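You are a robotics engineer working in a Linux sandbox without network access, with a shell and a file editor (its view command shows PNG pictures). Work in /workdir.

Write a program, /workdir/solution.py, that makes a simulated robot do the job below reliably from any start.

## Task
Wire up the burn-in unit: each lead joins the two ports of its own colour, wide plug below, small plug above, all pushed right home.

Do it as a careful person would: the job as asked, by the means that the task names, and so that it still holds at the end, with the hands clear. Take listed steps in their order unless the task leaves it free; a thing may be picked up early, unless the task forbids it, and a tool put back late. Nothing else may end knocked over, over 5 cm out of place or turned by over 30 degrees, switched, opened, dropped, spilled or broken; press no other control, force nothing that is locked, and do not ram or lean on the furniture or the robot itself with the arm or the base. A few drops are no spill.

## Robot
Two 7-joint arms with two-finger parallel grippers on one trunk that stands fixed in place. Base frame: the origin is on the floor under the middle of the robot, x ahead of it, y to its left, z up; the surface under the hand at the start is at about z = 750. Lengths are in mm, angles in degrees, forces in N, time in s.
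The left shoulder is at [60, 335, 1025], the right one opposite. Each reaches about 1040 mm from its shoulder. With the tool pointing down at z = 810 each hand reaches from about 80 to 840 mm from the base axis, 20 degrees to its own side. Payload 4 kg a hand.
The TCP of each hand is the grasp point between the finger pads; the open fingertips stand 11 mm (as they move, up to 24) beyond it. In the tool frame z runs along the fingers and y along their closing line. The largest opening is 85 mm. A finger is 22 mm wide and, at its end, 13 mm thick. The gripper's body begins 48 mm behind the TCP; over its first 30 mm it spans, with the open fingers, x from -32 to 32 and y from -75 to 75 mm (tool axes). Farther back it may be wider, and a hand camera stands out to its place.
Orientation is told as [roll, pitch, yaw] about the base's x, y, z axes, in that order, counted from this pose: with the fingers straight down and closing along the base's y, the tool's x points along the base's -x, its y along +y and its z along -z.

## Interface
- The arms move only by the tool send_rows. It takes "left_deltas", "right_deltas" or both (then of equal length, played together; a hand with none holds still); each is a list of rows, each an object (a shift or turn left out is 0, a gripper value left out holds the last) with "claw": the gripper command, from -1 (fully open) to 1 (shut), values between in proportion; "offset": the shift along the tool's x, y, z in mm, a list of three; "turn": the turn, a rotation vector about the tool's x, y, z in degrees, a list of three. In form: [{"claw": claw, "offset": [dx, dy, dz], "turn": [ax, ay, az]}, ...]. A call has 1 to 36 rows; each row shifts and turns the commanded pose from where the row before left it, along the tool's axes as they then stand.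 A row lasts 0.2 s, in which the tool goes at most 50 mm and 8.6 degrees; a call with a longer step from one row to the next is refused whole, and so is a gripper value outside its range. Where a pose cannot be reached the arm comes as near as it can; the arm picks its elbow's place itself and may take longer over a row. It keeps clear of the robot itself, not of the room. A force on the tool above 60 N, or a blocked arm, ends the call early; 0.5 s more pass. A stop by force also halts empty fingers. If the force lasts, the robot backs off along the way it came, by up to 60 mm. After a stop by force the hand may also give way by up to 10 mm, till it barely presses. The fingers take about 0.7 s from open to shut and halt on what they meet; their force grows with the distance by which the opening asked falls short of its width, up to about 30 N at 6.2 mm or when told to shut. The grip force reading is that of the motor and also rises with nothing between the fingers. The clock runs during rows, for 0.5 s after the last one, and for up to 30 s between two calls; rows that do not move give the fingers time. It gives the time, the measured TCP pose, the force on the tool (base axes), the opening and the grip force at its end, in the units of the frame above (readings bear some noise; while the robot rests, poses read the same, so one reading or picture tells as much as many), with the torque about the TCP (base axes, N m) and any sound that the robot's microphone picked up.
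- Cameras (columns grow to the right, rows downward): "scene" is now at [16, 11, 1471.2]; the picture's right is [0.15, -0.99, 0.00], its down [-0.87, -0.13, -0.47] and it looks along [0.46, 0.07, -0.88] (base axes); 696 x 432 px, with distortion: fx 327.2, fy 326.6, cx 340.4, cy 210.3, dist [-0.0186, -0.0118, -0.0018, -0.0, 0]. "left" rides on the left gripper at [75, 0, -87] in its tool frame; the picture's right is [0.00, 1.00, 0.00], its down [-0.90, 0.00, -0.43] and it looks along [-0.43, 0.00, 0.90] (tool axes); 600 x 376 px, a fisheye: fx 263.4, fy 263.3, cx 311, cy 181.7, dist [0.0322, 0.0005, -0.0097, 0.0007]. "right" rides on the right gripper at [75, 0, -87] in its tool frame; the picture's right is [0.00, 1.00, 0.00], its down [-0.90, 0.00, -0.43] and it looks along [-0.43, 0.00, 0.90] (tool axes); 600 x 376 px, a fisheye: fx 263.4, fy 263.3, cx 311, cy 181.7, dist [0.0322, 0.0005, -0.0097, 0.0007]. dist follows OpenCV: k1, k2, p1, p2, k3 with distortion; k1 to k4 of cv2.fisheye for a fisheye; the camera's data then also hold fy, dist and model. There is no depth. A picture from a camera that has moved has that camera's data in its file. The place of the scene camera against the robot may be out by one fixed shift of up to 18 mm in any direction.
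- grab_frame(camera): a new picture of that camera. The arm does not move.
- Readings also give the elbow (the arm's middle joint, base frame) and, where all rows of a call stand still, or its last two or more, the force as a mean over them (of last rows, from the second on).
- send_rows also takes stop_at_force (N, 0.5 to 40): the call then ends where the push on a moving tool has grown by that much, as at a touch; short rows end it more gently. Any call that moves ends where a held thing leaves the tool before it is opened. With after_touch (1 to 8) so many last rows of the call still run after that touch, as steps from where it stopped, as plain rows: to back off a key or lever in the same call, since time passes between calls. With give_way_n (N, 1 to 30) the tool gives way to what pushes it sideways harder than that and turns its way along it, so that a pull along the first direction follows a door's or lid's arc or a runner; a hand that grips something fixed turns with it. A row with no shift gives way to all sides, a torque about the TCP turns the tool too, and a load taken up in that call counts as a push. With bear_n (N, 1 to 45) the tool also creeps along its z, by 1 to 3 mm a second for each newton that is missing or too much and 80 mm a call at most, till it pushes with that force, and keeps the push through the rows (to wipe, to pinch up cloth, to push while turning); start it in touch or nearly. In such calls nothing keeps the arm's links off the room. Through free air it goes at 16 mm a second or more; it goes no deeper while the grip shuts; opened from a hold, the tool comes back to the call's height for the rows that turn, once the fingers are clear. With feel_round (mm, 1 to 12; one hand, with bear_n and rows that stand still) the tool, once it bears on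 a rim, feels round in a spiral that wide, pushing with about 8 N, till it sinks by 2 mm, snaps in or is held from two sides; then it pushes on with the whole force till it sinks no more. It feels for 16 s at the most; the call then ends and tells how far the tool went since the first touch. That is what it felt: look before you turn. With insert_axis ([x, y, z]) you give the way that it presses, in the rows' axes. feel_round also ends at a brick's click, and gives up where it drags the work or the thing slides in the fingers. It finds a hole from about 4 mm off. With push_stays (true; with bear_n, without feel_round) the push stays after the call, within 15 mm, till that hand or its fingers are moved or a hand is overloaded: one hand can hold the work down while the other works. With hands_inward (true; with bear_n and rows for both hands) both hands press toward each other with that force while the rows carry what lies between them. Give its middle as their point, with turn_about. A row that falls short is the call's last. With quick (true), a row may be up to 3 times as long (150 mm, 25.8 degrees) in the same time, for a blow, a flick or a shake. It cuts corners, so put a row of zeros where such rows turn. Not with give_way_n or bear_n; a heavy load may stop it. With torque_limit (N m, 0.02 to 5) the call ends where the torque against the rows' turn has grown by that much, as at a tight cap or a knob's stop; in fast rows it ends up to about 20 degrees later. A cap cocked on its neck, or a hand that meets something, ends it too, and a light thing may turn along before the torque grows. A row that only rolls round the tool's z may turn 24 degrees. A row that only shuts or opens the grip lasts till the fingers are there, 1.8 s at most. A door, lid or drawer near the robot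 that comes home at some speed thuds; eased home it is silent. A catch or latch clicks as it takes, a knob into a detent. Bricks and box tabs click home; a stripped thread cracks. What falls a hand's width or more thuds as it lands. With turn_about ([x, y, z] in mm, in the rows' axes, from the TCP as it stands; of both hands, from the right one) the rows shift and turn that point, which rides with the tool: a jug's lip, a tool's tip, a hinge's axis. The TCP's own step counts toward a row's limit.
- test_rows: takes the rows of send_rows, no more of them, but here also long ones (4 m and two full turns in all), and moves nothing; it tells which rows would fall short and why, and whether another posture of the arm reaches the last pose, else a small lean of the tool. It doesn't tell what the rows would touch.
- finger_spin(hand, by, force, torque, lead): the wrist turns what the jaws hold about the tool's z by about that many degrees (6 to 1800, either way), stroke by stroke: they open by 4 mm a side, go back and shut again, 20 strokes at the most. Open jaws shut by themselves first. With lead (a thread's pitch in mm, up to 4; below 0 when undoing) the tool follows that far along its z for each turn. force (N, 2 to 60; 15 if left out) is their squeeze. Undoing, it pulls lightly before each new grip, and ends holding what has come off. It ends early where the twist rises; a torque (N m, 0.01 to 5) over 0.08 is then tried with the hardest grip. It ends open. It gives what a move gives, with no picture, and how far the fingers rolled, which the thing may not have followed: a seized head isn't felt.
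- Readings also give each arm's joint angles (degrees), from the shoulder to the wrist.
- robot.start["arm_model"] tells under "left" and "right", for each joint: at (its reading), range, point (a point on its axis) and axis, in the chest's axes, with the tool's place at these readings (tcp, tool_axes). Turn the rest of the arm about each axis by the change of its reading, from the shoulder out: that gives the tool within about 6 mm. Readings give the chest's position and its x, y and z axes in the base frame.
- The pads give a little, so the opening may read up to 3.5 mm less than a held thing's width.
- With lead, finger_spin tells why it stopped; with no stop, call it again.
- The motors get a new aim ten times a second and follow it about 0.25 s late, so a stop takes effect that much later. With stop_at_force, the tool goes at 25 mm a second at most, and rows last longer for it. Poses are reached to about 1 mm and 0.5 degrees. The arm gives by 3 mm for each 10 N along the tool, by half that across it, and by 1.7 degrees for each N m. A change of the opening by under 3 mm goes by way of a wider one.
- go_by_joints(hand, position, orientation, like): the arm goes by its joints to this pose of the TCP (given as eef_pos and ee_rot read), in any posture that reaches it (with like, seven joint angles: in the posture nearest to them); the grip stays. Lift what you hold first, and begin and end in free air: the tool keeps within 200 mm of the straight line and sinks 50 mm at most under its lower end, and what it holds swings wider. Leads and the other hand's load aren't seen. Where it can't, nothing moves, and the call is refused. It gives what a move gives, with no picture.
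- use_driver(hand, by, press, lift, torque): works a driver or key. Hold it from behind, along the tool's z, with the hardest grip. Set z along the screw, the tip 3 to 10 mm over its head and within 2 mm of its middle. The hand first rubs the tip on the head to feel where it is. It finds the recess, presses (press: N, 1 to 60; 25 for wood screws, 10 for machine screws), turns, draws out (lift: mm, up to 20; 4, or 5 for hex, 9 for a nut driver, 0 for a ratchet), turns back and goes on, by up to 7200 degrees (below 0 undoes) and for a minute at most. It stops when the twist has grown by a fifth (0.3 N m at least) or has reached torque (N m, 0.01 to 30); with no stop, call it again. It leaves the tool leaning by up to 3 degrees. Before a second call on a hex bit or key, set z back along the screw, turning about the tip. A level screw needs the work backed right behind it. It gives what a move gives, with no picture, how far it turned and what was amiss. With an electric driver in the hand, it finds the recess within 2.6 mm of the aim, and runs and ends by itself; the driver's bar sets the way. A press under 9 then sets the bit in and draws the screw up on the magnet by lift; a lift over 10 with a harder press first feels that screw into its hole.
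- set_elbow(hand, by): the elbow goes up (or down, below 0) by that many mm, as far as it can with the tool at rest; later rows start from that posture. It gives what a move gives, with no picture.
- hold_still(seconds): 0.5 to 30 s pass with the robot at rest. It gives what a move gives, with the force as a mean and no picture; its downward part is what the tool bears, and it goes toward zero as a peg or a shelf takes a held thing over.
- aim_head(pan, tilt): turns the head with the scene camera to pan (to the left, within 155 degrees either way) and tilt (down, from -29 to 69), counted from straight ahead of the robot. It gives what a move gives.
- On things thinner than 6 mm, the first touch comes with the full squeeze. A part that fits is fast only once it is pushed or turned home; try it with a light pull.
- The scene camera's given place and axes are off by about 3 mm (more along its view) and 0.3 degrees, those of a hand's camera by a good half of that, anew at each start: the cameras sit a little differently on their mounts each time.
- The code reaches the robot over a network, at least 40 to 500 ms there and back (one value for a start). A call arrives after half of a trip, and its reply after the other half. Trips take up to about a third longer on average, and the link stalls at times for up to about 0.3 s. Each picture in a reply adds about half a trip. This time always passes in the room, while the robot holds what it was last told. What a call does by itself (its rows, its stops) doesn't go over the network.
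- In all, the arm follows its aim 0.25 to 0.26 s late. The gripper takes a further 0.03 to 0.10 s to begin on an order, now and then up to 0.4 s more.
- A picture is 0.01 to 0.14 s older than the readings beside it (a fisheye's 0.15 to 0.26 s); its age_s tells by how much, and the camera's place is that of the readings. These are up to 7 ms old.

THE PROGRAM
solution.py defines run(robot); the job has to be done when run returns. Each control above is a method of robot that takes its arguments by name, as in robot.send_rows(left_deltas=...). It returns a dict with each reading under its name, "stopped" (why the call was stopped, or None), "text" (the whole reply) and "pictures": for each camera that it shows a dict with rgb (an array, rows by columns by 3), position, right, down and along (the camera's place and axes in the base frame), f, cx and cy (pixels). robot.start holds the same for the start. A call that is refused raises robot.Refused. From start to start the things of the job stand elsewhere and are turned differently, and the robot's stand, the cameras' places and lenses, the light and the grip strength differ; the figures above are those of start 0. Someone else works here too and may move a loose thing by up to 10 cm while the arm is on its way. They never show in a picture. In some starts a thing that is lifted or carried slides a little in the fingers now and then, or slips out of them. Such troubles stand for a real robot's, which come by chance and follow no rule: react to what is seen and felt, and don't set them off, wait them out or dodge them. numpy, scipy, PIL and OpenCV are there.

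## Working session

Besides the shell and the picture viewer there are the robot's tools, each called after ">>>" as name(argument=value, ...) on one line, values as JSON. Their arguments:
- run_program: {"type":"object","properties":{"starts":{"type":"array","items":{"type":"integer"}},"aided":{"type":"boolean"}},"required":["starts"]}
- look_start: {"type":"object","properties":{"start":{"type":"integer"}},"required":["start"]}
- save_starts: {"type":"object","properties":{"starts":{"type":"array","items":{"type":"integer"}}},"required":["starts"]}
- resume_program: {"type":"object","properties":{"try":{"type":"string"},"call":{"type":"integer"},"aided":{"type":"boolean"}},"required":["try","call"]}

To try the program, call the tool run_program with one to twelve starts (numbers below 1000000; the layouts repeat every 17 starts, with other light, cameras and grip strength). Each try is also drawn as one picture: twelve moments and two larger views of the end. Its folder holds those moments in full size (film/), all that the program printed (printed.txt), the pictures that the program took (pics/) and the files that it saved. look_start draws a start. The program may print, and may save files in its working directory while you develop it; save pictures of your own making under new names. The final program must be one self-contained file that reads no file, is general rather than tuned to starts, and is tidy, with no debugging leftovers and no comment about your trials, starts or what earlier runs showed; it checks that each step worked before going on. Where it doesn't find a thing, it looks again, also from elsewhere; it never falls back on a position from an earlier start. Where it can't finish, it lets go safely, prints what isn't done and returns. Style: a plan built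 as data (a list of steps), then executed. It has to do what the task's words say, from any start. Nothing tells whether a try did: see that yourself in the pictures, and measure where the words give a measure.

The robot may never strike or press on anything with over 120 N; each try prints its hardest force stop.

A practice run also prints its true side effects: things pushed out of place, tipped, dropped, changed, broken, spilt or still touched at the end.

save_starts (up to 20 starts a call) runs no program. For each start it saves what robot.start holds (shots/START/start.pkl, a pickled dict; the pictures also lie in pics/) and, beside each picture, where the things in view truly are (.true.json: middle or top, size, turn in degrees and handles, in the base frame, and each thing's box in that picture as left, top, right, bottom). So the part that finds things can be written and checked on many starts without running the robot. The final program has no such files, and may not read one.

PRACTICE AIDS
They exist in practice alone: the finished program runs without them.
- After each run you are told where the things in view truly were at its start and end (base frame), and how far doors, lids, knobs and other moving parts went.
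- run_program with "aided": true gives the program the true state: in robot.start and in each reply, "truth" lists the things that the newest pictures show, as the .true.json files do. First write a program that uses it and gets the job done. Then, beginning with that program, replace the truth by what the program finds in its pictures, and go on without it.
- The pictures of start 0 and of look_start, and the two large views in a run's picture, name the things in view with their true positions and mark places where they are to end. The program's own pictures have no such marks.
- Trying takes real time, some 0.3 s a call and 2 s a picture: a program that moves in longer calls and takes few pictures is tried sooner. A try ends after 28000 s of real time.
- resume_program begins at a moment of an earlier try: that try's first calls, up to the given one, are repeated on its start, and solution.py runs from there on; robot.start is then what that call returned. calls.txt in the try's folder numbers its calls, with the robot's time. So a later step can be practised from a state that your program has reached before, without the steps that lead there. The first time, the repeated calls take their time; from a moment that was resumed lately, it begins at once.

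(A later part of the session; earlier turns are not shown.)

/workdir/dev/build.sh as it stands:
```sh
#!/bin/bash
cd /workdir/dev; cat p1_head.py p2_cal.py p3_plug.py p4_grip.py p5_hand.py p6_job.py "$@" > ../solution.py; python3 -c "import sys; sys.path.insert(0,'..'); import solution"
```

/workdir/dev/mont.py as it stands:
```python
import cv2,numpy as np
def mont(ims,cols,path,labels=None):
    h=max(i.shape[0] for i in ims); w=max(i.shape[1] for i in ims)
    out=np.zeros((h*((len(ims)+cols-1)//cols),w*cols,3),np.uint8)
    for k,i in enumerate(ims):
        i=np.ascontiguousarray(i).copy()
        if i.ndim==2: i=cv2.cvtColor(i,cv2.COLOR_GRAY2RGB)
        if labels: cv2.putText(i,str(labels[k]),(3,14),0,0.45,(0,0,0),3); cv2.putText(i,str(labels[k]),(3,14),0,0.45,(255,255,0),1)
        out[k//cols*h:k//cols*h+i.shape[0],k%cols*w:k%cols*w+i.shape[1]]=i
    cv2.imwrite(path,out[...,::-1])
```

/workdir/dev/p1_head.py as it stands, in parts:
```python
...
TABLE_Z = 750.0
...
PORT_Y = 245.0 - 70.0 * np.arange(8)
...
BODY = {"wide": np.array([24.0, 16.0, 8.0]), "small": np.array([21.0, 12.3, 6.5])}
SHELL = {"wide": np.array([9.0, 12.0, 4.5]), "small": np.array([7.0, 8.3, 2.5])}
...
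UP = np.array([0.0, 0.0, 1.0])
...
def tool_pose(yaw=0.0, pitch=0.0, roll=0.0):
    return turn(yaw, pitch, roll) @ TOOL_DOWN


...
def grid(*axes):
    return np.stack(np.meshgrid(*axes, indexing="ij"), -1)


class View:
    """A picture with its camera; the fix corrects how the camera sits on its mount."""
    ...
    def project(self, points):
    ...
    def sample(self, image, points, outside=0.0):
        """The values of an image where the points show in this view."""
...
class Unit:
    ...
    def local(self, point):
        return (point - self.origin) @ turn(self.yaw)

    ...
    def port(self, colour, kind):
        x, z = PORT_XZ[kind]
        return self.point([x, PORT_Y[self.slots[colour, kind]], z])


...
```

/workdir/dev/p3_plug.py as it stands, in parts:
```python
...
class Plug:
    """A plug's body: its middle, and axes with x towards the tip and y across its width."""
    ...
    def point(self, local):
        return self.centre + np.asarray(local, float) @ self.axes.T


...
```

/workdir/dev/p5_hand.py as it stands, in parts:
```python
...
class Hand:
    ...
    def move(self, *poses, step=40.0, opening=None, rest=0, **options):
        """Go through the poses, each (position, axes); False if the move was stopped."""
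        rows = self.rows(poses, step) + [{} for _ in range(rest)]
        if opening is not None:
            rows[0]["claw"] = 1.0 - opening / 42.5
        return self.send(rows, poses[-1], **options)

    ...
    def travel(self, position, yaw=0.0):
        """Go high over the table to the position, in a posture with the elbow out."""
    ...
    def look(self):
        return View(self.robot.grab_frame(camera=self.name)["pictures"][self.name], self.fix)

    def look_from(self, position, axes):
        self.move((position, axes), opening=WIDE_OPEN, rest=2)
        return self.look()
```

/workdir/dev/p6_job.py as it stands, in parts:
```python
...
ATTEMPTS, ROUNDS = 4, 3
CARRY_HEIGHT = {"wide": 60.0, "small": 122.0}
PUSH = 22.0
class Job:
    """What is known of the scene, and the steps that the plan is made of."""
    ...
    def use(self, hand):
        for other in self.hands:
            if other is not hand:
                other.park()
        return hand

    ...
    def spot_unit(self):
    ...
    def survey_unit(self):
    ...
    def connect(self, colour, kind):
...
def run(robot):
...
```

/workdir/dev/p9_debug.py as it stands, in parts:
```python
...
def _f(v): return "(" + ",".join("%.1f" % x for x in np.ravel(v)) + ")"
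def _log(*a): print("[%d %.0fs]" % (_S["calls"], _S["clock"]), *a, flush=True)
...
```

>>> run_program(starts=[0,5,4])

```text
start 0: the program ran to its end; ended at 1619 s after 891 calls; force stops 0; side effects: none; picture: runs/009_start0/film.png
truly, at the start (base frame, mm): red test lead middle [240.0, 340.0, 752.0]; red wide plug middle [352.0, 356.0, 754.0], turned -92.0 degrees; red small plug middle [351.0, 316.0, 753.0], turned -92.0 degrees; black test lead middle [335.0, 345.0, 754.0]; black wide plug middle [447.0, 325.0, 754.0], turned -113.0 degrees; black small plug middle [431.0, 289.0, 753.0], turned -113.0 degrees; white test lead middle [331.0, 196.0, 752.0]; white wide plug middle [435.0, 229.0, 754.0], turned -75.0 degrees; white small plug middle [446.0, 190.0, 753.0], turned -75.0 degrees; orange test lead middle [284.0, 146.0, 752.0]; orange wide plug middle [395.0, 168.0, 754.0], turned -89.0 degrees; orange small plug middle [396.0, 128.0, 753.0], turned -89.0 degrees; yellow test lead middle [296.0, 58.0, 752.0]; yellow wide plug middle [404.0, 94.0, 754.0], turned -82.0 degrees; yellow small plug middle [410.0, 54.0, 753.0], turned -82.0 degrees; purple test lead middle [256.0, -46.0, 752.0]
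truly, at the end (base frame, mm): red test lead middle [424.0, 316.0, 789.0]; red wide plug middle [482.0, 265.0, 782.0], turned -90.0 degrees; red small plug middle [538.0, 335.0, 842.0], turned -90.0 degrees; black test lead middle [426.0, 196.0, 788.0]; black wide plug middle [482.0, 195.0, 782.0], turned -90.0 degrees; black small plug middle [538.0, 125.0, 842.0], turned -90.0 degrees; white test lead middle [388.0, 268.0, 771.0]; white wide plug middle [444.0, 186.0, 761.0], turned -149.0 degrees; white small plug middle [417.0, 164.0, 757.0], turned -153.0 degrees; orange test lead middle [415.0, -16.0, 798.0]; orange wide plug middle [481.0, 57.0, 782.0], turned -99.0 degrees; orange small plug middle [534.0, -83.0, 838.0], turned -98.0 degrees; yellow test lead middle [345.0, 199.0, 774.0]; yellow wide plug middle [482.0, 125.0, 782.0], turned -91.0 degrees; yellow small plug middle [378.0, 321.0, 759.0], turned 106.0 degrees; purple test lead middle [428.0, -91.0, 792.0]
995s]     right plug at -4 slide 24 open 19 tips 1.0 cost 0.88 -> FAIL w -1.0 (0.0,0.0,0.0)
[560 1008s] ex26 purple (-162.1,-121.0,5.0) nothing
[576 1032s] ex27 purple small at (-74.9,-66.0,16.7) yaw 71 p 34 r 30 sc 0.76
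[576 1032s] NO GRIP
[586 1047s] ex28 purple (-70.9,-65.1,5.0) nothing
[599 1077s] ex29 purple (-145.6,-115.8,5.0) nothing
[622 1119s] ex30 NOT FOUND purple wide
[634 1139s] ex31 white small at (-34.4,70.4,7.0) yaw -57 p 1 r 77 sc 0.80
[643 1168s]     left shift at 8 slide 0 open 19 tips 8.1 cost 2.00 -> FAIL w 0.0 (0.3,-0.5,-0.3)
[656 1188s] ex32 white small at (-30.8,73.0,7.3) yaw -52 p 4 r 4 sc 0.80
[656 1188s] NO GRIP
[666 1210s] ex33 black small at (-40.7,181.4,3.2) yaw 35 p -0 r 0 sc 0.65
[672 1224s]     left shift at -33 slide 0 open 19 tips 0.5 cost 2.44 -> ok w 2.8 (-0.1,0.2,-0.2)
[694 1256s] ex34 black small at (-86.6,181.9,8.0) yaw 4 p -1 r -85 sc 0.62
[703 1273s]     left plug at -4 slide 0 open 19 tips 8.1 cost 0.00 -> FAIL w 0.2 (-0.0,0.6,2.6)
[713 1286s] ex35 black small at (-65.9,187.2,3.2) yaw 39 p -0 r 0 sc 0.66
[719 1300s]     left plug at -4 slide -12 open 19 tips 1.0 cost 0.47 -> ok w 12.6 (-0.6,-0.6,0.1)
[723 1311s]     push (8.1,0.2,-0.4) heard: snap w 12.6 (-1.7,0.3,-0.4) 
[737 1335s] ex36 purple (-71.6,-65.0,5.0) nothing
[743 1342s] ex37 purple small at (-67.2,-179.5,3.2) yaw -37 p 0 r 0 sc 0.70
[749 1359s]     right plug at -4 slide 30 open 19 tips 1.0 cost 0.82 -> ok w 12.3 (-0.4,-0.4,0.2)
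[753 1369s]     push (7.3,0.6,-0.2) heard: snap w 12.3 (-0.5,-0.6,0.4) 
[766 1386s] ex38 purple (-58.4,-59.1,5.0) nothing
[779 1406s] ex39 purple (-81.3,-192.8,5.0) nothing
[790 1428s] ex39 NOT FOUND purple wide
[802 1450s] ex40 white (-288.9,-229.1,5.0) nothing
[808 1458s] ex41 white small at (-94.9,70.2,8.4) yaw -71 p 3 r 64 sc 0.81
[817 1482s]     left plug at -4 slide 0 open 19 tips 8.1 cost 0.45 -> FAIL w 0.0 (-0.2,0.0,0.6)
[830 1503s] ex42 white (-288.9,-223.1,5.0) nothing
[836 1511s] ex43 white small at (-90.0,72.4,8.1) yaw -67 p 3 r 3 sc 0.84
[845 1532s]     left plug at -4 slide 0 open 19 tips 5.8 cost 0.41 -> FAIL w 6.8 (0.5,-0.3,0.2)
[858 1555s] ex44 white small at (-84.4,74.1,6.6) yaw -66 p 3 r 3 sc 0.86
[867 1574s]     left plug at -4 slide 0 open 19 tips 4.4 cost 0.23 -> FAIL w 6.9 (-0.3,-0.3,0.2)
[880 1595s] ex45 white small at (-79.3,75.7,6.7) yaw -64 p 4 r 4 sc 0.87
[889 1614s]     left plug at -4 slide 0 open 19 tips 4.5 cost 0.10 -> FAIL w 6.8 (0.7,-0.1,-0.5)
Not done: [('purple', 'wide'), ('white', 'small')]

start 5: the program ran to its end; ended at 1460 s after 925 calls; force stops 0; side effects: none; picture: runs/009_start5/film.png
truly, at the start (base frame, mm): red test lead middle [392.0, 367.0, 752.0]; red wide plug middle [505.0, 373.0, 754.0], turned -97.0 degrees; red small plug middle [500.0, 333.0, 753.0], turned -97.0 degrees; black test lead middle [334.0, 287.0, 752.0]; black wide plug middle [447.0, 281.0, 754.0], turned -103.0 degrees; black small plug middle [438.0, 242.0, 753.0], turned -103.0 degrees; white test lead middle [326.0, 170.0, 753.0]; white wide plug middle [423.0, 218.0, 754.0], turned 125.0 degrees; white small plug middle [436.0, 158.0, 755.0], turned 79.0 degrees; orange test lead middle [379.0, 125.0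, 752.0]; orange wide plug middle [491.0, 144.0, 754.0], turned -90.0 degrees; orange small plug middle [489.0, 104.0, 753.0], turned -90.0 degrees; yellow test lead middle [367.0, -21.0, 754.0]; yellow wide plug middle [476.0, 9.0, 754.0], turned -90.0 degrees; yellow small plug middle [480.0, -34.0, 754.0], turned -83.0 degrees; purple test lead middle [397.0, -25.0, 753.0]
truly, at the end (base frame, mm): red test lead middle [469.0, 271.0, 785.0]; red wide plug middle [533.0, 215.0, 782.0], turned -90.0 degrees; red small plug middle [588.0, 285.0, 841.0], turned -90.0 degrees; black test lead middle [467.0, -32.0, 782.0]; black wide plug middle [484.0, 142.0, 754.0], turned -6.0 degrees; black small plug middle [508.0, -168.0, 763.0], turned 174.0 degrees; white test lead middle [431.0, 273.0, 781.0]; white wide plug middle [532.0, 285.0, 781.0], turned 90.0 degrees; white small plug middle [501.0, 188.0, 757.0], turned 60.0 degrees; orange test lead middle [480.0, -83.0, 802.0]; orange wide plug middle [533.0, 5.0, 782.0], turned -90.0 degrees; orange small plug middle [588.0, -135.0, 842.0], turned -90.0 degrees; yellow test lead middle [437.0, -26.0, 762.0]; yellow wide plug middle [532.0, 75.0, 781.0], turned -90.0 degrees; yellow small plug middle [525.0, -56.0, 754.0], turned -56.0 degrees; purple test lead middle [479.0, -155.0, 788.0]
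25 tips 0.5 cost 2.39 -> ok w 2.8 (0.6,-0.5,0.9)
[605 931s]     right ['heard: pop'] None (0.3,-0.4,-0.4)
[619 946s] ex31 purple small at (-47.2,-222.8,3.2) yaw -42 p 0 r 0 sc 0.84
[626 959s]     right plug at -4 slide 0 open 19 tips 1.0 cost 0.28 -> FAIL w -1.0 (0.0,0.0,0.0)
[636 972s] ex32 purple small at (-47.1,-222.8,3.2) yaw -42 p 0 r 0 sc 0.83
[643 985s]     right plug at -4 slide -6 open 19 tips 1.0 cost 0.81 -> FAIL w -1.0 (0.0,0.0,0.0)
[653 997s] ex33 purple small at (-47.2,-222.8,3.2) yaw -42 p 0 r 0 sc 0.83
[661 1012s]     right plug at -4 slide -12 open 19 tips 1.0 cost 0.88 -> FAIL w -1.0 (0.0,0.0,0.0)
[672 1029s] ex34 black (-81.1,241.9,5.0) nothing
[685 1047s] ex35 black (63.0,299.0,5.0) nothing
[696 1070s] ex35 NOT FOUND black wide
[705 1082s] ex36 yellow small at (-269.8,-399.2,6.6) yaw -180 p 3 r -5 sc 0.83
[711 1082s] NO GRIP
[728 1117s] ex37 white small at (-40.2,151.7,6.6) yaw -56 p 5 r -85 sc 0.85
[728 1117s] NO GRIP
[739 1139s] ex38 orange small at (-51.4,64.5,5.6) yaw 51 p 12 r 1 sc 0.85
[739 1139s] NO GRIP
[749 1154s] ex39 purple small at (-47.1,-223.1,3.2) yaw -43 p 0 r 0 sc 0.83
[755 1166s]     right plug at -4 slide 0 open 19 tips 1.0 cost 0.42 -> ok w 12.3 (-0.9,-2.2,2.5)
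[759 1175s]     push (7.1,0.0,0.3) heard: snap w 12.3 (-0.1,-0.4,-3.0) 
[772 1195s] ex40 black (-81.1,241.9,5.0) nothing
[785 1215s] ex41 black (25.5,297.1,5.0) nothing
[791 1221s] ex42 black (63.3,298.6,5.0) nothing
[802 1246s] ex42 NOT FOUND black wide
[811 1258s] ex43 yellow small at (-273.2,-399.3,3.2) yaw 180 p -0 r 0 sc 0.79
[817 1258s] NO GRIP
[838 1315s] ex43 NOT FOUND white small
[847 1330s] ex44 orange small at (-52.6,61.0,4.7) yaw 54 p 9 r -1 sc 0.81
[853 1346s]     right shift at -29 slide 0 open 19 tips 7.3 cost 3.87 -> ok w 2.0 (-0.1,-0.7,-0.8)
[855 1349s]     right ['heard: pop'] None (0.2,0.0,0.7)
[869 1366s] ex45 orange small at (-54.0,58.8,5.5) yaw 54 p 9 r -2 sc 0.81
[878 1384s]     right shift at -20 slide 0 open 19 tips 6.6 cost 3.01 -> FAIL w 0.0 (-0.5,-1.0,-0.2)
[888 1397s] ex46 orange small at (-52.0,60.3,3.2) yaw 55 p -0 r 0 sc 0.85
[894 1408s]     right shift at -33 slide 0 open 19 tips 0.5 cost 3.10 -> ok w 2.0 (1.7,-1.2,0.4)
[910 1426s] ex47 orange small at (-78.7,69.4,3.2) yaw 43 p -0 r 0 sc 0.81
[916 1440s]     right plug at -4 slide 6 open 19 tips 1.0 cost 0.36 -> ok w 12.3 (-0.1,0.4,-0.1)
[920 1451s]     push (7.2,0.0,-0.1) heard: snap w 12.3 (-2.6,0.2,0.3) 
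Not done: [('black', 'wide'), ('yellow', 'small'), ('white', 'small')]

start 4: the program ran to its end; ended at 1470 s after 1026 calls; force stops 0; side effects: none; picture: runs/009_start4/film.png
truly, at the start (base frame, mm): red test lead middle [455.0, 218.0, 752.0]; red wide plug middle [559.0, 263.0, 754.0], turned -77.0 degrees; red small plug middle [568.0, 224.0, 753.0], turned -77.0 degrees; black test lead middle [401.0, 92.0, 752.0]; black wide plug middle [497.0, 153.0, 754.0], turned -68.0 degrees; black small plug middle [512.0, 116.0, 753.0], turned -68.0 degrees; white test lead middle [479.0, 112.0, 755.0]; white wide plug middle [590.0, 99.0, 754.0], turned -107.0 degrees; white small plug middle [579.0, 61.0, 753.0], turned -107.0 degrees; orange test lead middle [436.0, -56.0, 753.0]; orange wide plug middle [535.0, 5.0, 754.0], turned -66.0 degrees; orange small plug middle [543.0, -31.0, 753.0], turned -69.0 degrees; yellow test lead middle [464.0, -111.0, 753.0]; yellow wide plug middle [575.0, -96.0, 754.0], turned -89.0 degrees; yellow small plug middle [575.0, -136.0, 753.0], turned -92.0 degrees; purple test lead middle [431.0, -221.0, 752.0]
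truly, at the end (base frame, mm): red test lead middle [603.0, 93.0, 800.0]; red wide plug middle [632.0, 115.0, 782.0], turned -88.0 degrees; red small plug middle [688.0, 185.0, 842.0], turned 90.0 degrees; black test lead middle [574.0, 29.0, 799.0]; black wide plug middle [632.0, 45.0, 782.0], turned -90.0 degrees; black small plug middle [688.0, -25.0, 842.0], turned -90.0 degrees; white test lead middle [533.0, 110.0, 773.0]; white wide plug middle [632.0, 185.0, 782.0], turned -90.0 degrees; white small plug middle [628.0, 6.0, 758.0], turned -120.0 degrees; orange test lead middle [585.0, -182.0, 798.0]; orange wide plug middle [633.0, -95.0, 782.0], turned -90.0 degrees; orange small plug middle [688.0, -235.0, 842.0], turned -90.0 degrees; yellow test lead middle [484.0, -63.0, 759.0]; yellow wide plug middle [633.0, -25.0, 782.0], turned -90.0 degrees; yellow small plug middle [500.0, -198.0, 753.0], turned -128.0 degrees; purple test lead middle [572.0, -263.0, 793.0]
[673 988s]     left plug at -0 slide 0 open 19 tips 5.2 cost 0.40 -> ok w 12.4 (0.9,-0.4,-0.0)
[677 998s]     push (6.7,-0.1,0.9) heard: snap w 12.4 (-2.1,0.0,1.3) 
[691 1018s] ex31 yellow small at (-135.2,-119.2,3.2) yaw -50 p 0 r 0 sc 0.89
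[699 1029s]     right shift at 8 slide 0 open 19 tips 1.0 cost 1.62 -> ok w 12.2 (-0.0,0.2,0.2)
[715 1045s] ex32 yellow small at (-83.7,-119.3,3.2) yaw -19 p 0 r 0 sc 0.88
[723 1055s]     right shift at -23 slide 0 open 19 tips 0.5 cost 2.27 -> ok w 1.8 (0.6,-0.2,-0.1)
[739 1070s] ex33 yellow small at (-122.6,-129.6,3.2) yaw -38 p 0 r 0 sc 0.89
[747 1081s]     right shift at 8 slide 0 open 19 tips 1.0 cost 1.68 -> ok w 12.6 (-0.0,-0.8,-0.3)
[763 1096s] ex34 yellow small at (-146.4,-134.4,5.5) yaw -52 p 5 r 1 sc 0.89
[773 1108s]     right shift at 8 slide 0 open 19 tips 3.2 cost 1.74 -> ok w 12.6 (0.1,-0.0,-0.0)
[797 1152s] ex35 white (-290.9,-218.9,5.0) nothing
[806 1164s] ex36 white (-133.2,230.7,5.0) nothing
[812 1170s] ex37 white (-19.5,80.4,5.0) nothing
[823 1195s] ex37 NOT FOUND white small
[832 1208s] ex38 blue small at (-9.7,-265.6,14.4) yaw 59 p 23 r 88 sc 0.52
[832 1208s] NO GRIP
[842 1221s] ex39 yellow small at (-97.0,-133.7,3.2) yaw -19 p 0 r 0 sc 0.84
[852 1234s]     right shift at 8 slide -30 open 19 tips 1.0 cost 2.12 -> ok w 12.5 (-0.6,-0.3,0.9)
[868 1249s] ex40 yellow small at (-125.4,-137.5,3.2) yaw -38 p 0 r 0 sc 0.89
[876 1261s]     right shift at 8 slide 0 open 19 tips 1.0 cost 1.70 -> ok w 12.5 (0.1,0.4,0.7)
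[892 1276s] ex41 yellow small at (-158.8,-137.2,3.2) yaw -44 p 0 r 0 sc 0.89
[902 1290s]     right shift at 8 slide 0 open 19 tips 1.0 cost 1.72 -> ok w 12.7 (0.3,0.2,-0.1)
[918 1305s] ex42 yellow small at (-108.1,-137.1,3.2) yaw -21 p 0 r 0 sc 0.87
[928 1317s]     right shift at 8 slide -18 open 19 tips 1.0 cost 2.04 -> ok w 12.3 (-0.3,-1.1,0.4)
[954 1370s] ex43 white (-19.5,80.4,5.0) nothing
[965 1394s] ex43 NOT FOUND white small
[974 1408s] ex44 blue (-27.1,-276.5,5.0) nothing
[980 1414s] ex45 blue (-18.6,-149.4,5.0) nothing
[986 1419s] ex46 blue (-34.1,-242.2,5.0) nothing
[996 1431s] ex47 blue (-121.7,-149.5,5.0) nothing
[1002 1436s] ex48 blue (-54.6,-132.8,5.0) nothing
[1005 1441s]     right ['heard: pop'] None (0.2,-0.5,0.0)
[1008 1442s] ex49 blue (-88.6,-199.2,5.0) nothing
[1018 1454s] ex50 blue (-14.9,-211.9,5.0) nothing
[1024 1459s] ex51 blue small at (-22.0,-210.5,16.5) yaw 0 p 19 r 29 sc 0.64
[1024 1459s] NO GRIP
Not done: [('yellow', 'small'), ('white', 'small'), ('blue', 'small')]
```

```bash
cd /workdir; head -75 runs/009_start0/printed.txt | cut -c1-150
```

```text
[33 65s] unit True (490.3,89.8,750.0) -0.04 (1.3,0.0,-1.4,-0.1,-0.1,0.2) (-0.3,-1.1,2.2,-0.0,-0.0,0.1) wrbyobpgrywbbgop
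[53 104s] ex1 white wide at (-58.5,137.6,4.0) yaw 16 p -0 r 0 sc 0.93
[59 114s]     left plug at -4 slide 0 open 23 tips 1.0 cost 0.00 -> ok w 15.9 (0.6,0.1,0.1)
[63 124s]     push (9.1,0.2,-0.1) heard: snap w 15.9 (-1.8,-0.8,-0.5) 
[76 139s] ex2 red wide at (-142.2,265.7,4.0) yaw -1 p 0 r 0 sc 0.87
[82 150s]     left plug at -4 slide 0 open 23 tips 3.7 cost 0.69 -> ok w 16.2 (-0.8,0.4,-0.2)
[86 160s]     push (9.8,-0.0,-0.8) heard: snap w 16.2 (0.1,0.2,-0.9) 
[99 177s] ex3 black wide at (-46.1,237.2,4.0) yaw -24 p 0 r 0 sc 0.49
[107 193s]     left plug at -9 slide -42 open 23 tips 1.0 cost 1.75 -> FAIL w -1.0 (0.0,0.0,0.0)
[117 205s] ex4 black wide at (-46.0,237.4,4.0) yaw -24 p 0 r 0 sc 0.57
[123 218s]     left plug at -9 slide -36 open 23 tips 3.7 cost 2.27 -> ok w 16.1 (0.2,0.6,0.0)
[125 223s]     left ['heard: pop'] None (0.2,0.2,-1.0)
[127 228s]     push (10.1,0.3,-0.4) heard: snap w 16.1 (-2.1,0.3,0.5) 
[140 243s] ex5 yellow wide at (-90.1,2.9,4.0) yaw 8 p -0 r 0 sc 0.91
[146 253s]     left plug at -4 slide 0 open 23 tips 1.0 cost 0.00 -> ok w 16.1 (-0.0,0.5,-0.1)
[150 262s]     push (9.7,0.1,0.3) heard: snap w 16.1 (-1.5,-0.1,0.6) 
[163 278s] ex6 orange wide at (-99.6,77.8,4.0) yaw 2 p -0 r 0 sc 0.86
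[169 293s]     left plug at -4 slide 0 open 23 tips 3.7 cost 0.70 -> ok w 16.0 (0.1,0.6,0.7)
[173 305s]     push (10.0,0.3,-0.3) heard: snap w 16.0 (-2.3,0.2,-0.6) 
[187 328s] ex7 blue wide at (-124.3,-174.8,4.0) yaw 12 p -0 r 0 sc 0.82
[193 339s]     right plug at -4 slide 0 open 23 tips 1.0 cost 0.00 -> ok w 16.3 (0.3,0.1,0.5)
[197 349s]     push (9.1,0.7,0.1) heard: snap w 16.3 (-1.0,0.3,-0.9) 
[210 364s] ex8 purple wide at (-137.0,-89.0,4.0) yaw 16 p -0 r 0 sc 0.77
[216 378s]     right plug at -4 slide -24 open 23 tips 1.0 cost 0.77 -> ok w 16.4 (-0.3,-0.5,0.4)
[220 388s]     push (5.0,0.5,-12.1)  w 15.9 (-0.7,-0.9,1.1) 
[221 403s]     FEEL (471.7,-85.9,803.5)  w 15.9 (-7.8,-0.4,1.1) unstopped
[223 406s]     PUSH FAILED w 15.9
[245 436s] ex10 purple wide at (-91.5,-71.3,11.2) yaw 92 p 22 r 87 sc 0.68
[245 436s] NO GRIP
[255 451s] ex11 green wide at (6.9,-359.4,4.0) yaw 16 p -0 r 0 sc 0.76
[261 462s]     right plug at -4 slide 0 open 23 tips 1.0 cost 0.00 -> ok w 15.7 (-0.1,-0.5,1.3)
[265 472s]     push (8.9,-0.0,-0.5) heard: snap w 15.7 (-1.1,-0.5,-0.2) 
[279 492s] ex12 red small at (-97.1,216.0,3.2) yaw 86 p -0 r 0 sc 0.88
[285 505s]     left plug at -4 slide 0 open 19 tips 1.0 cost 0.03 -> ok w 12.2 (-0.6,0.2,-0.1)
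[289 516s]     push (6.5,0.2,0.3) heard: snap w 12.2 (-0.7,-0.2,-1.1) 
[302 532s] ex13 yellow small at (-35.3,-56.2,5.4) yaw -30 p 7 r 3 sc 0.88
[308 542s]     left shift at -55 slide 0 open 19 tips 0.5 cost 3.47 -> ok w 3.2 (-1.5,-2.3,2.1)
[324 562s] ex14 yellow small at (-79.2,-48.4,6.2) yaw 4 p -0 r -8 sc 0.84
[330 573s]     left plug at -4 slide -42 open 19 tips 3.9 cost 2.17 -> ok w 12.9 (0.9,0.2,0.6)
[334 584s]     push (6.3,0.3,0.4)  w 12.8 (-1.3,-0.1,-0.6) 
[335 600s]     FEEL (533.8,264.7,866.7)  w 12.8 (-9.5,0.2,0.6) 
[337 603s]     PUSH FAILED w 12.8
[353 626s] ex15 yellow small at (-110.2,-60.3,5.2) yaw -45 p 7 r 2 sc 0.90
[359 637s]     left plug at -1 slide 0 open 19 tips 3.3 cost 0.00 -> ok w 12.3 (0.9,-0.5,0.7)
[363 648s]     push (7.5,-0.1,0.3) heard: snap w 12.3 (-0.3,0.4,-0.2) 
[382 676s] ex16 white (-288.9,-225.1,5.0) nothing
[388 685s] ex17 white small at (-24.1,63.4,6.1) yaw -51 p 4 r -88 sc 0.82
[388 685s] NO GRIP
[398 708s] ex18 black small at (-42.2,182.2,3.2) yaw 44 p -0 r 0 sc 0.68
[405 725s]     left shift at -24 slide 0 open 19 tips 0.5 cost 3.09 -> FAIL w -1.0 (0.0,0.0,0.0)
[415 740s] ex19 black small at (-38.9,182.3,3.2) yaw 37 p -0 r 0 sc 0.64
[422 753s]     left shift at -32 slide 0 open 19 tips 0.5 cost 3.06 -> FAIL w -1.0 (0.0,0.0,0.0)
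[432 768s] ex20 black small at (-38.9,182.3,3.2) yaw 37 p -0 r 0 sc 0.66
[439 781s]     left shift at -32 slide 0 open 19 tips 0.5 cost 3.02 -> FAIL w -1.0 (0.0,0.0,0.0)
[449 796s] ex21 black small at (-38.7,182.5,3.2) yaw 36 p -0 r 0 sc 0.67
[455 808s]     left shift at -33 slide 0 open 19 tips 0.5 cost 2.94 -> ok w 2.0 (2.7,-0.8,2.8)
[457 810s]     left ['heard: pop'] None (-0.7,-0.4,0.2)
[472 834s] ex22 blue small at (-62.2,-247.3,3.2) yaw -45 p 0 r 0 sc 0.70
[478 847s]     right plug at -4 slide -18 open 19 tips 1.0 cost 0.49 -> ok w 12.4 (0.2,-0.3,0.2)
[482 858s]     push (7.2,0.8,0.3) heard: snap w 12.4 (-1.8,-1.7,0.2) 
[495 876s] ex23 green small at (18.3,-394.8,3.2) yaw -7 p 0 r 0 sc 0.78
[501 890s]     right plug at -4 slide 36 open 19 tips 3.7 cost 0.93 -> ok w 12.4 (0.6,0.8,-0.6)
[505 902s]     push (7.0,0.6,0.1) heard: snap w 12.4 (-1.9,-0.9,0.9) 
[518 925s] ex24 orange small at (-167.6,87.9,7.1) yaw -130 p 22 r -0 sc 0.85
[524 939s]     left plug at 4 slide 0 open 19 tips 6.1 cost 0.87 -> ok w 12.8 (-0.2,-0.8,-0.4)
[528 949s]     push (-2.6,-0.2,0.1)  w 12.3 (-1.7,1.1,0.0) 
[529 955s]     FEEL (529.5,-84.7,864.6) heard: snap w 12.3 (-9.4,0.7,0.5) 
[543 980s] ex25 purple small at (-65.4,-179.5,3.2) yaw -32 p 0 r 0 sc 0.75
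[550 995s]     right plug at -4 slide 24 open 19 tips 1.0 cost 0.88 -> FAIL w -1.0 (0.0,0.0,0.0)
[560 1008s] ex26 purple (-162.1,-121.0,5.0) nothing
[576 1032s] ex27 purple small at (-74.9,-66.0,16.7) yaw 71 p 34 r 30 sc 0.76
[576 1032s] NO GRIP
[586 1047s] ex28 purple (-70.9,-65.1,5.0) nothing
[599 1077s] ex29 purple (-145.6,-115.8,5.0) nothing
[622 1119s] ex30 NOT FOUND purple wide
```

View /workdir/runs/009_start0/film.png

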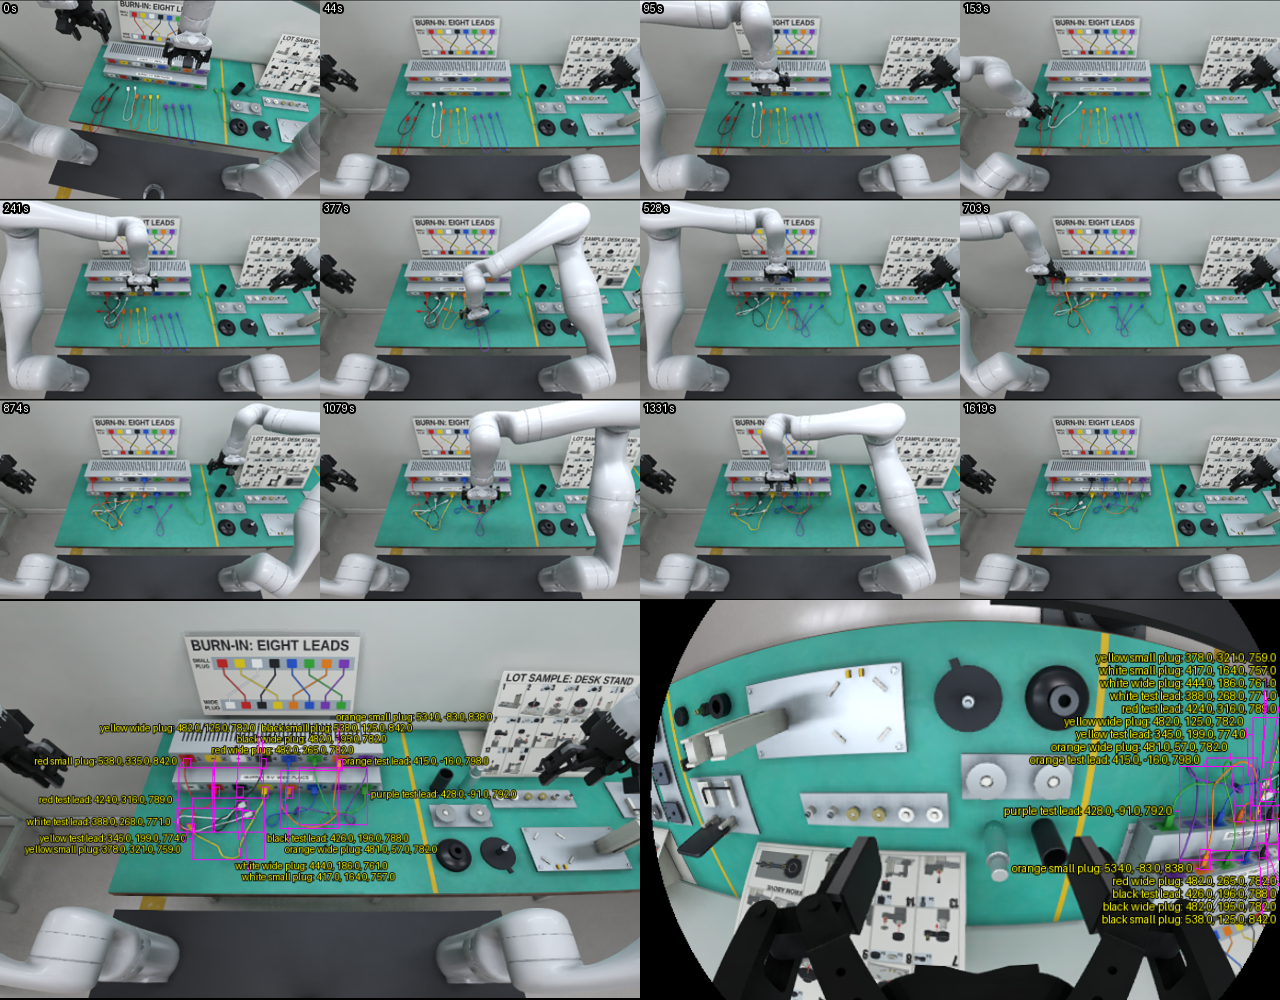

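```bash
cd /workdir; cat > dev/show.py <<'E'
"""show.py RUN n n n ... : first close view of each examine, unit at the top, with the fitted plugs"""
import sys,pickle; sys.path.insert(0,'dev')
exec(''.join(open(f'dev/{f}.py').read() for f in ('p1_head','p2_cal','p3_plug','p4_grip')))
from mont import *
def load(run,n):
    d=pickle.load(open(f'runs/{run}/ex{int(n):02d}.pkl','rb'))
    d['V']=[View(p,f) for p,f in d['views']]; d['U']=Unit(*d['unit']); d['P']=[Plug(**p) for p in d['plugs']]
    return d
if __name__=='__main__':
    ims=[];labs=[];run=None
    for a in sys.argv[1:]:
        if '_' in a: run=a; continue
        k=0
        if '.' in a: a,k=a.split('.'); k=int(k)
        d=load(run,a); v=d['V'][k]; im=v.rgb.copy()
        for p in d['P']: cv2.circle(im,tuple(v.project(p.point([16,0,0])).astype(int)),2,(255,0,255),-1)
        c=int(np.clip(v.project(d['point'])[0],160,440))
        ims.append(cv2.resize(im[:240,c-160:c+160][::-1,::-1],None,fx=1.25,fy=1.25,interpolation=cv2.INTER_CUBIC)); labs.append(f"{run[4:]} {a} {d['colour']}")
    mont(ims,min(3,len(ims)),'v/a.png',labs)
E
python3 dev/show.py 009_start0 2.2 4.2 5.2 6.2 8.2 10.2 12.2 13.2 14.2 17.2 21.2 24.2
```

```text
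(no output)
```

View /workdir/v/a.png

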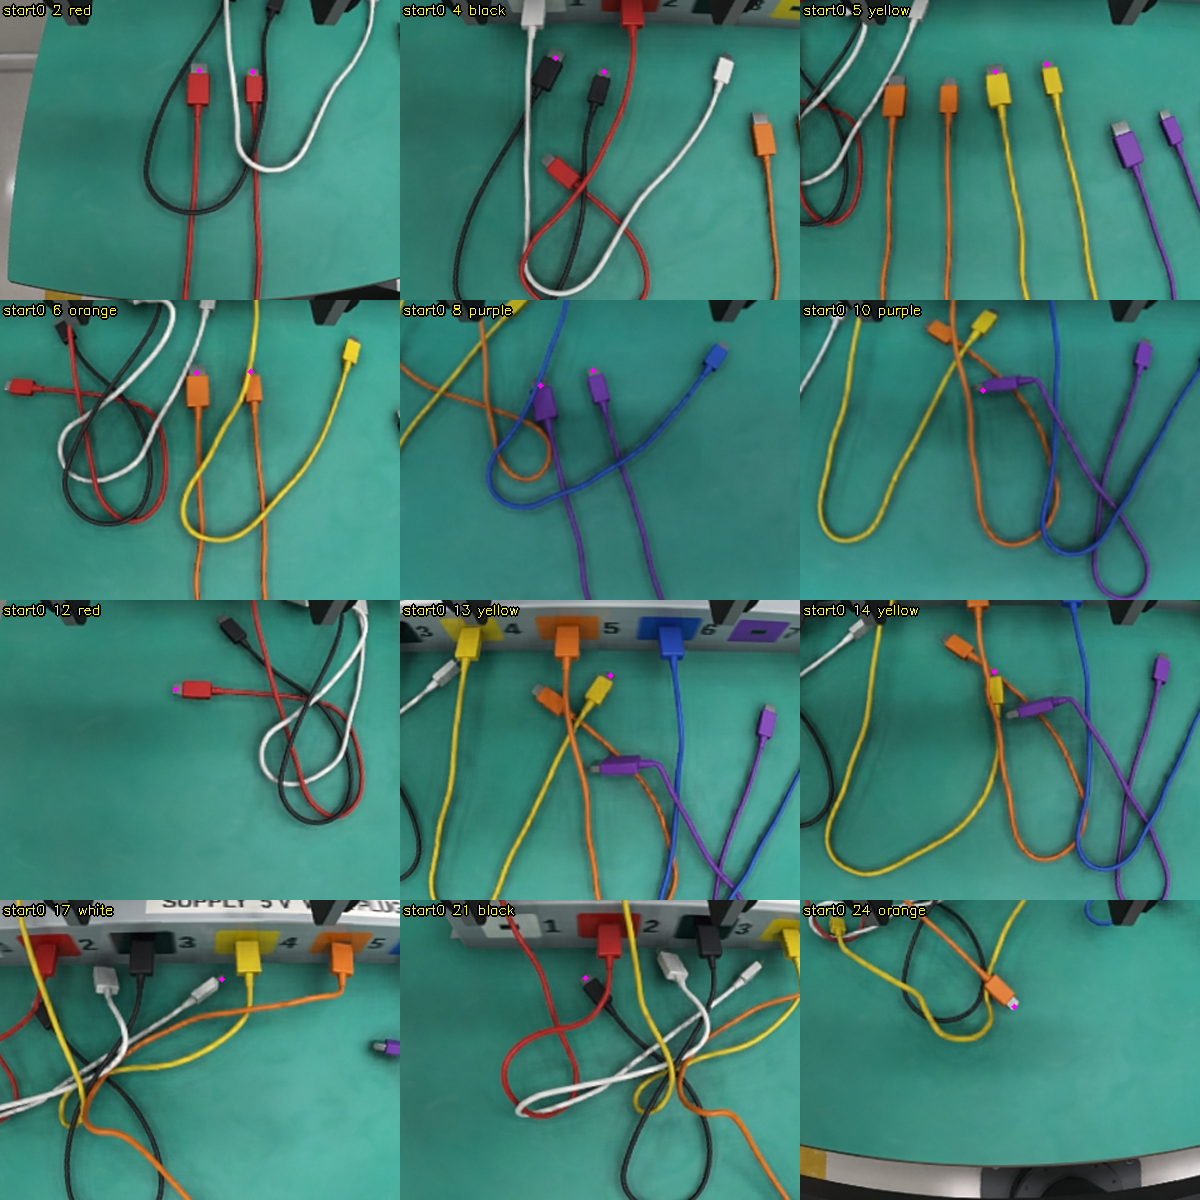

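```bash
cd /workdir; cat > dev/t_lay.py <<'E'
import sys,pickle; sys.path.insert(0,'dev')
exec(''.join(open(f'dev/{f}.py').read() for f in ('p1_head',)))
from mont import *
O=[(490,90),(540,-10),(540,-60),(590,90),(640,-60),(540,40),(540,40),(490,40),(490,-10),(590,-60),(490,-60),(490,90),(540,40),(540,40),(490,-110),(540,-10),(540,-60)]
ims=[]
for s in range(17):
    st=pickle.load(open(f'shots/{s}/start.pkl','rb')); v=View(st['pictures']['scene'])
    P=np.array([*O[s],752.])+grid(np.arange(70,-370,-2.3),np.arange(480,-520,-2.3),[0.])[:,:,0]
    im=v.sample(v.balanced,P).clip(0,255).astype(np.uint8)
    for y in PORT_Y: cv2.circle(im,(int((480-y)/2.3),int(70/2.3)),2,(255,0,255),-1)
    im[int(220/2.3),::4]=(255,0,255)
    ims.append(im)
mont(ims,3,'v/a.png',list(range(17)))
E
python3 dev/t_lay.py
```

```text
(no output)
```

View /workdir/v/a.png

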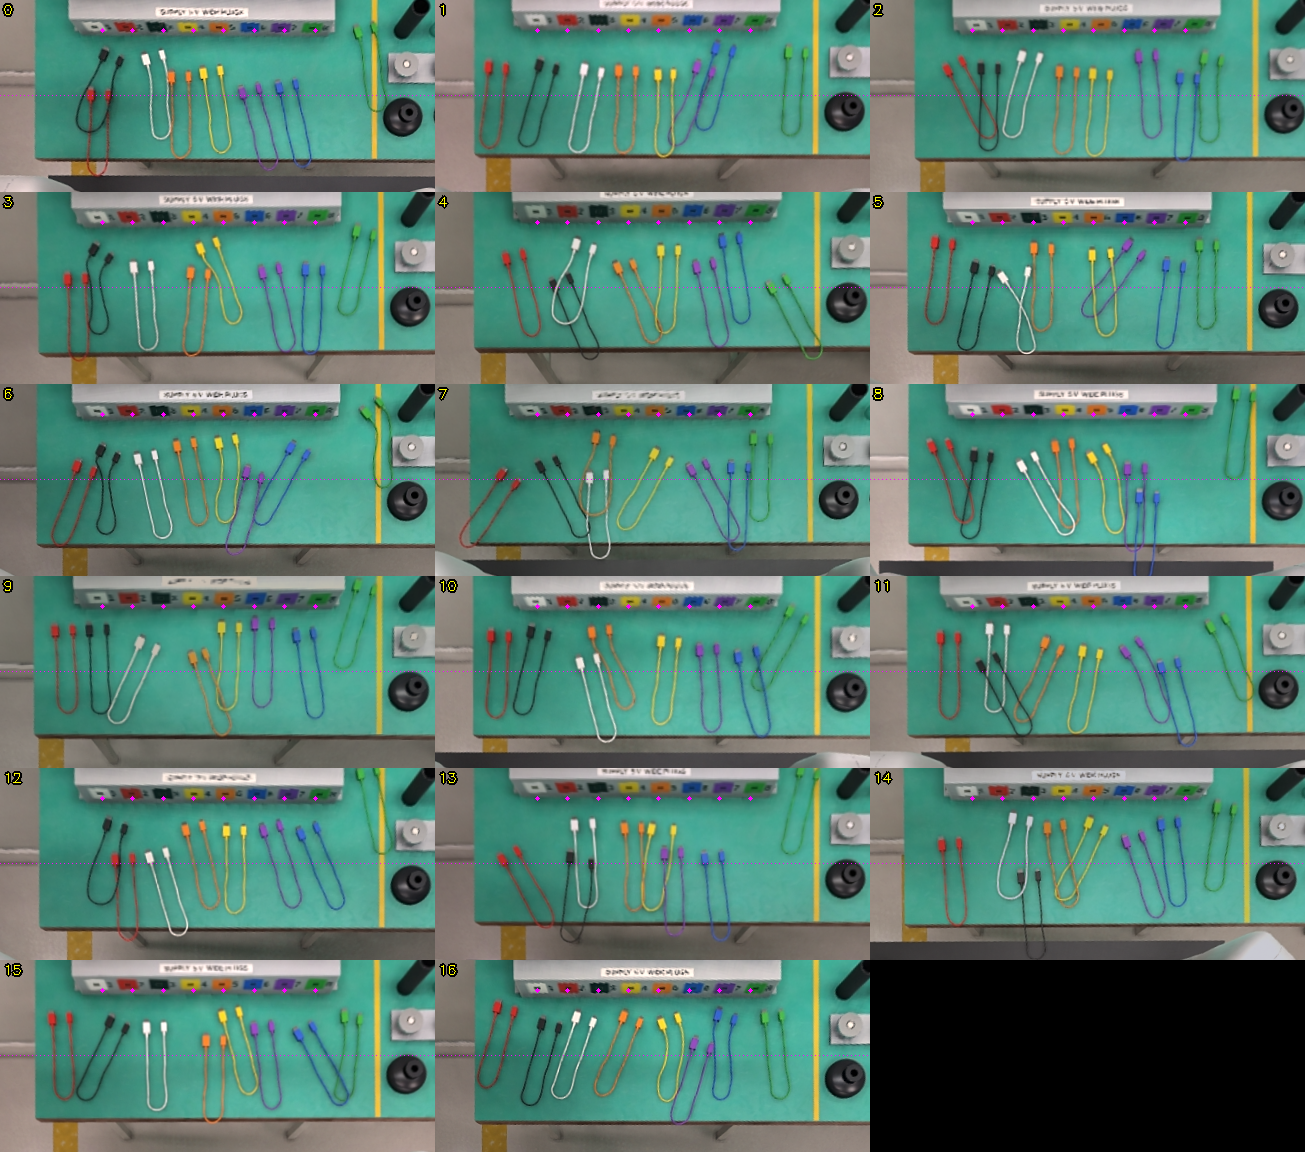

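```bash
cd /workdir; cat > dev/x1.py <<'E'

CARRY_HEIGHT["wide"]=120.0
def push_home(self, hand, plug):
        inward = self.unit.inward
        body, shell = BODY[plug.kind], SHELL[plug.kind]
        tip = (plug.point([body[0] / 2 + shell[0], 0, 0]) - hand.position) @ hand.axes * [1, 0, 1]
        forward = plug.axes[:, 0] @ hand.axes
        axes = tool_pose(self.unit.yaw, -np.degrees(np.arctan2(forward[2], -forward[0])))
        mouth = self.unit.port(plug.colour, plug.kind) - axes @ tip
        above = [k for k in self.seated if k[1]=="small" and plug.kind=="wide" and self.unit.slots[k]==self.unit.slots[plug.colour,"wide"]]
        side = np.zeros(3)
        if above: side[1] = 35*np.sign(self.unit.port(*above[0])[1]-self.unit.port(above[0][0],"wide")[1])
        height = (TABLE_Z + (CARRY_HEIGHT[plug.kind] if self.seated else 45) + tip[2]) * UP
        hand.move((hand.position * [1, 1, 0] + height, hand.axes), step=15.0)
        hand.move(((mouth - 15.0 * inward+side) * [1, 1, 0] + height, axes), (mouth - 15.0 * inward+side, axes),(mouth - 6.0 * inward, axes), step=12.0, rest=3)
        _log("pre force",_f(hand.force))
        hand.move((mouth - 6.0 * inward, axes))
        hand.look()
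        hand.sounds = ""
        hand.move((mouth + 34.0 * inward, axes), step=2.0, stop_at_force=PUSH)
        return "snap" in hand.sounds
Job.push_home=push_home
def _run(robot):
    job=Job(robot); job.spot_unit(); job.survey_unit(); u=job.unit; L=job.hands[0]; out=[]
    def shots(y,side=True):
        job.use(L).travel(u.point([-80,y,230.]))
        out.append(L.look_from(u.point([-80,y,200.]),tool_pose(0)).rgb)
        if side:
            L.move((u.point([-80,y+120,200.]),tool_pose(-60)))
            out.append(L.look_from(u.point([-80,400,110.]),tool_pose(-85,-45)).rgb if False else L.look_from(u.point([-80,y-140,150.]),tool_pose(90,-35)).rgb)
            L.move((u.point([-80,y,230.]),tool_pose(0)))
        _pickle.dump(out,open("shots.pkl","wb"))
    for c in ("red","black","white","orange"):
        for k in BODY:
            global ATTEMPTS; ATTEMPTS=2
            job.connect(c,k); shots(u.local(u.port(c,"wide"))[1]*0.8,k=="small")
E
dev/build.sh p9_debug.py x1.py
```

```text
(no output)
```

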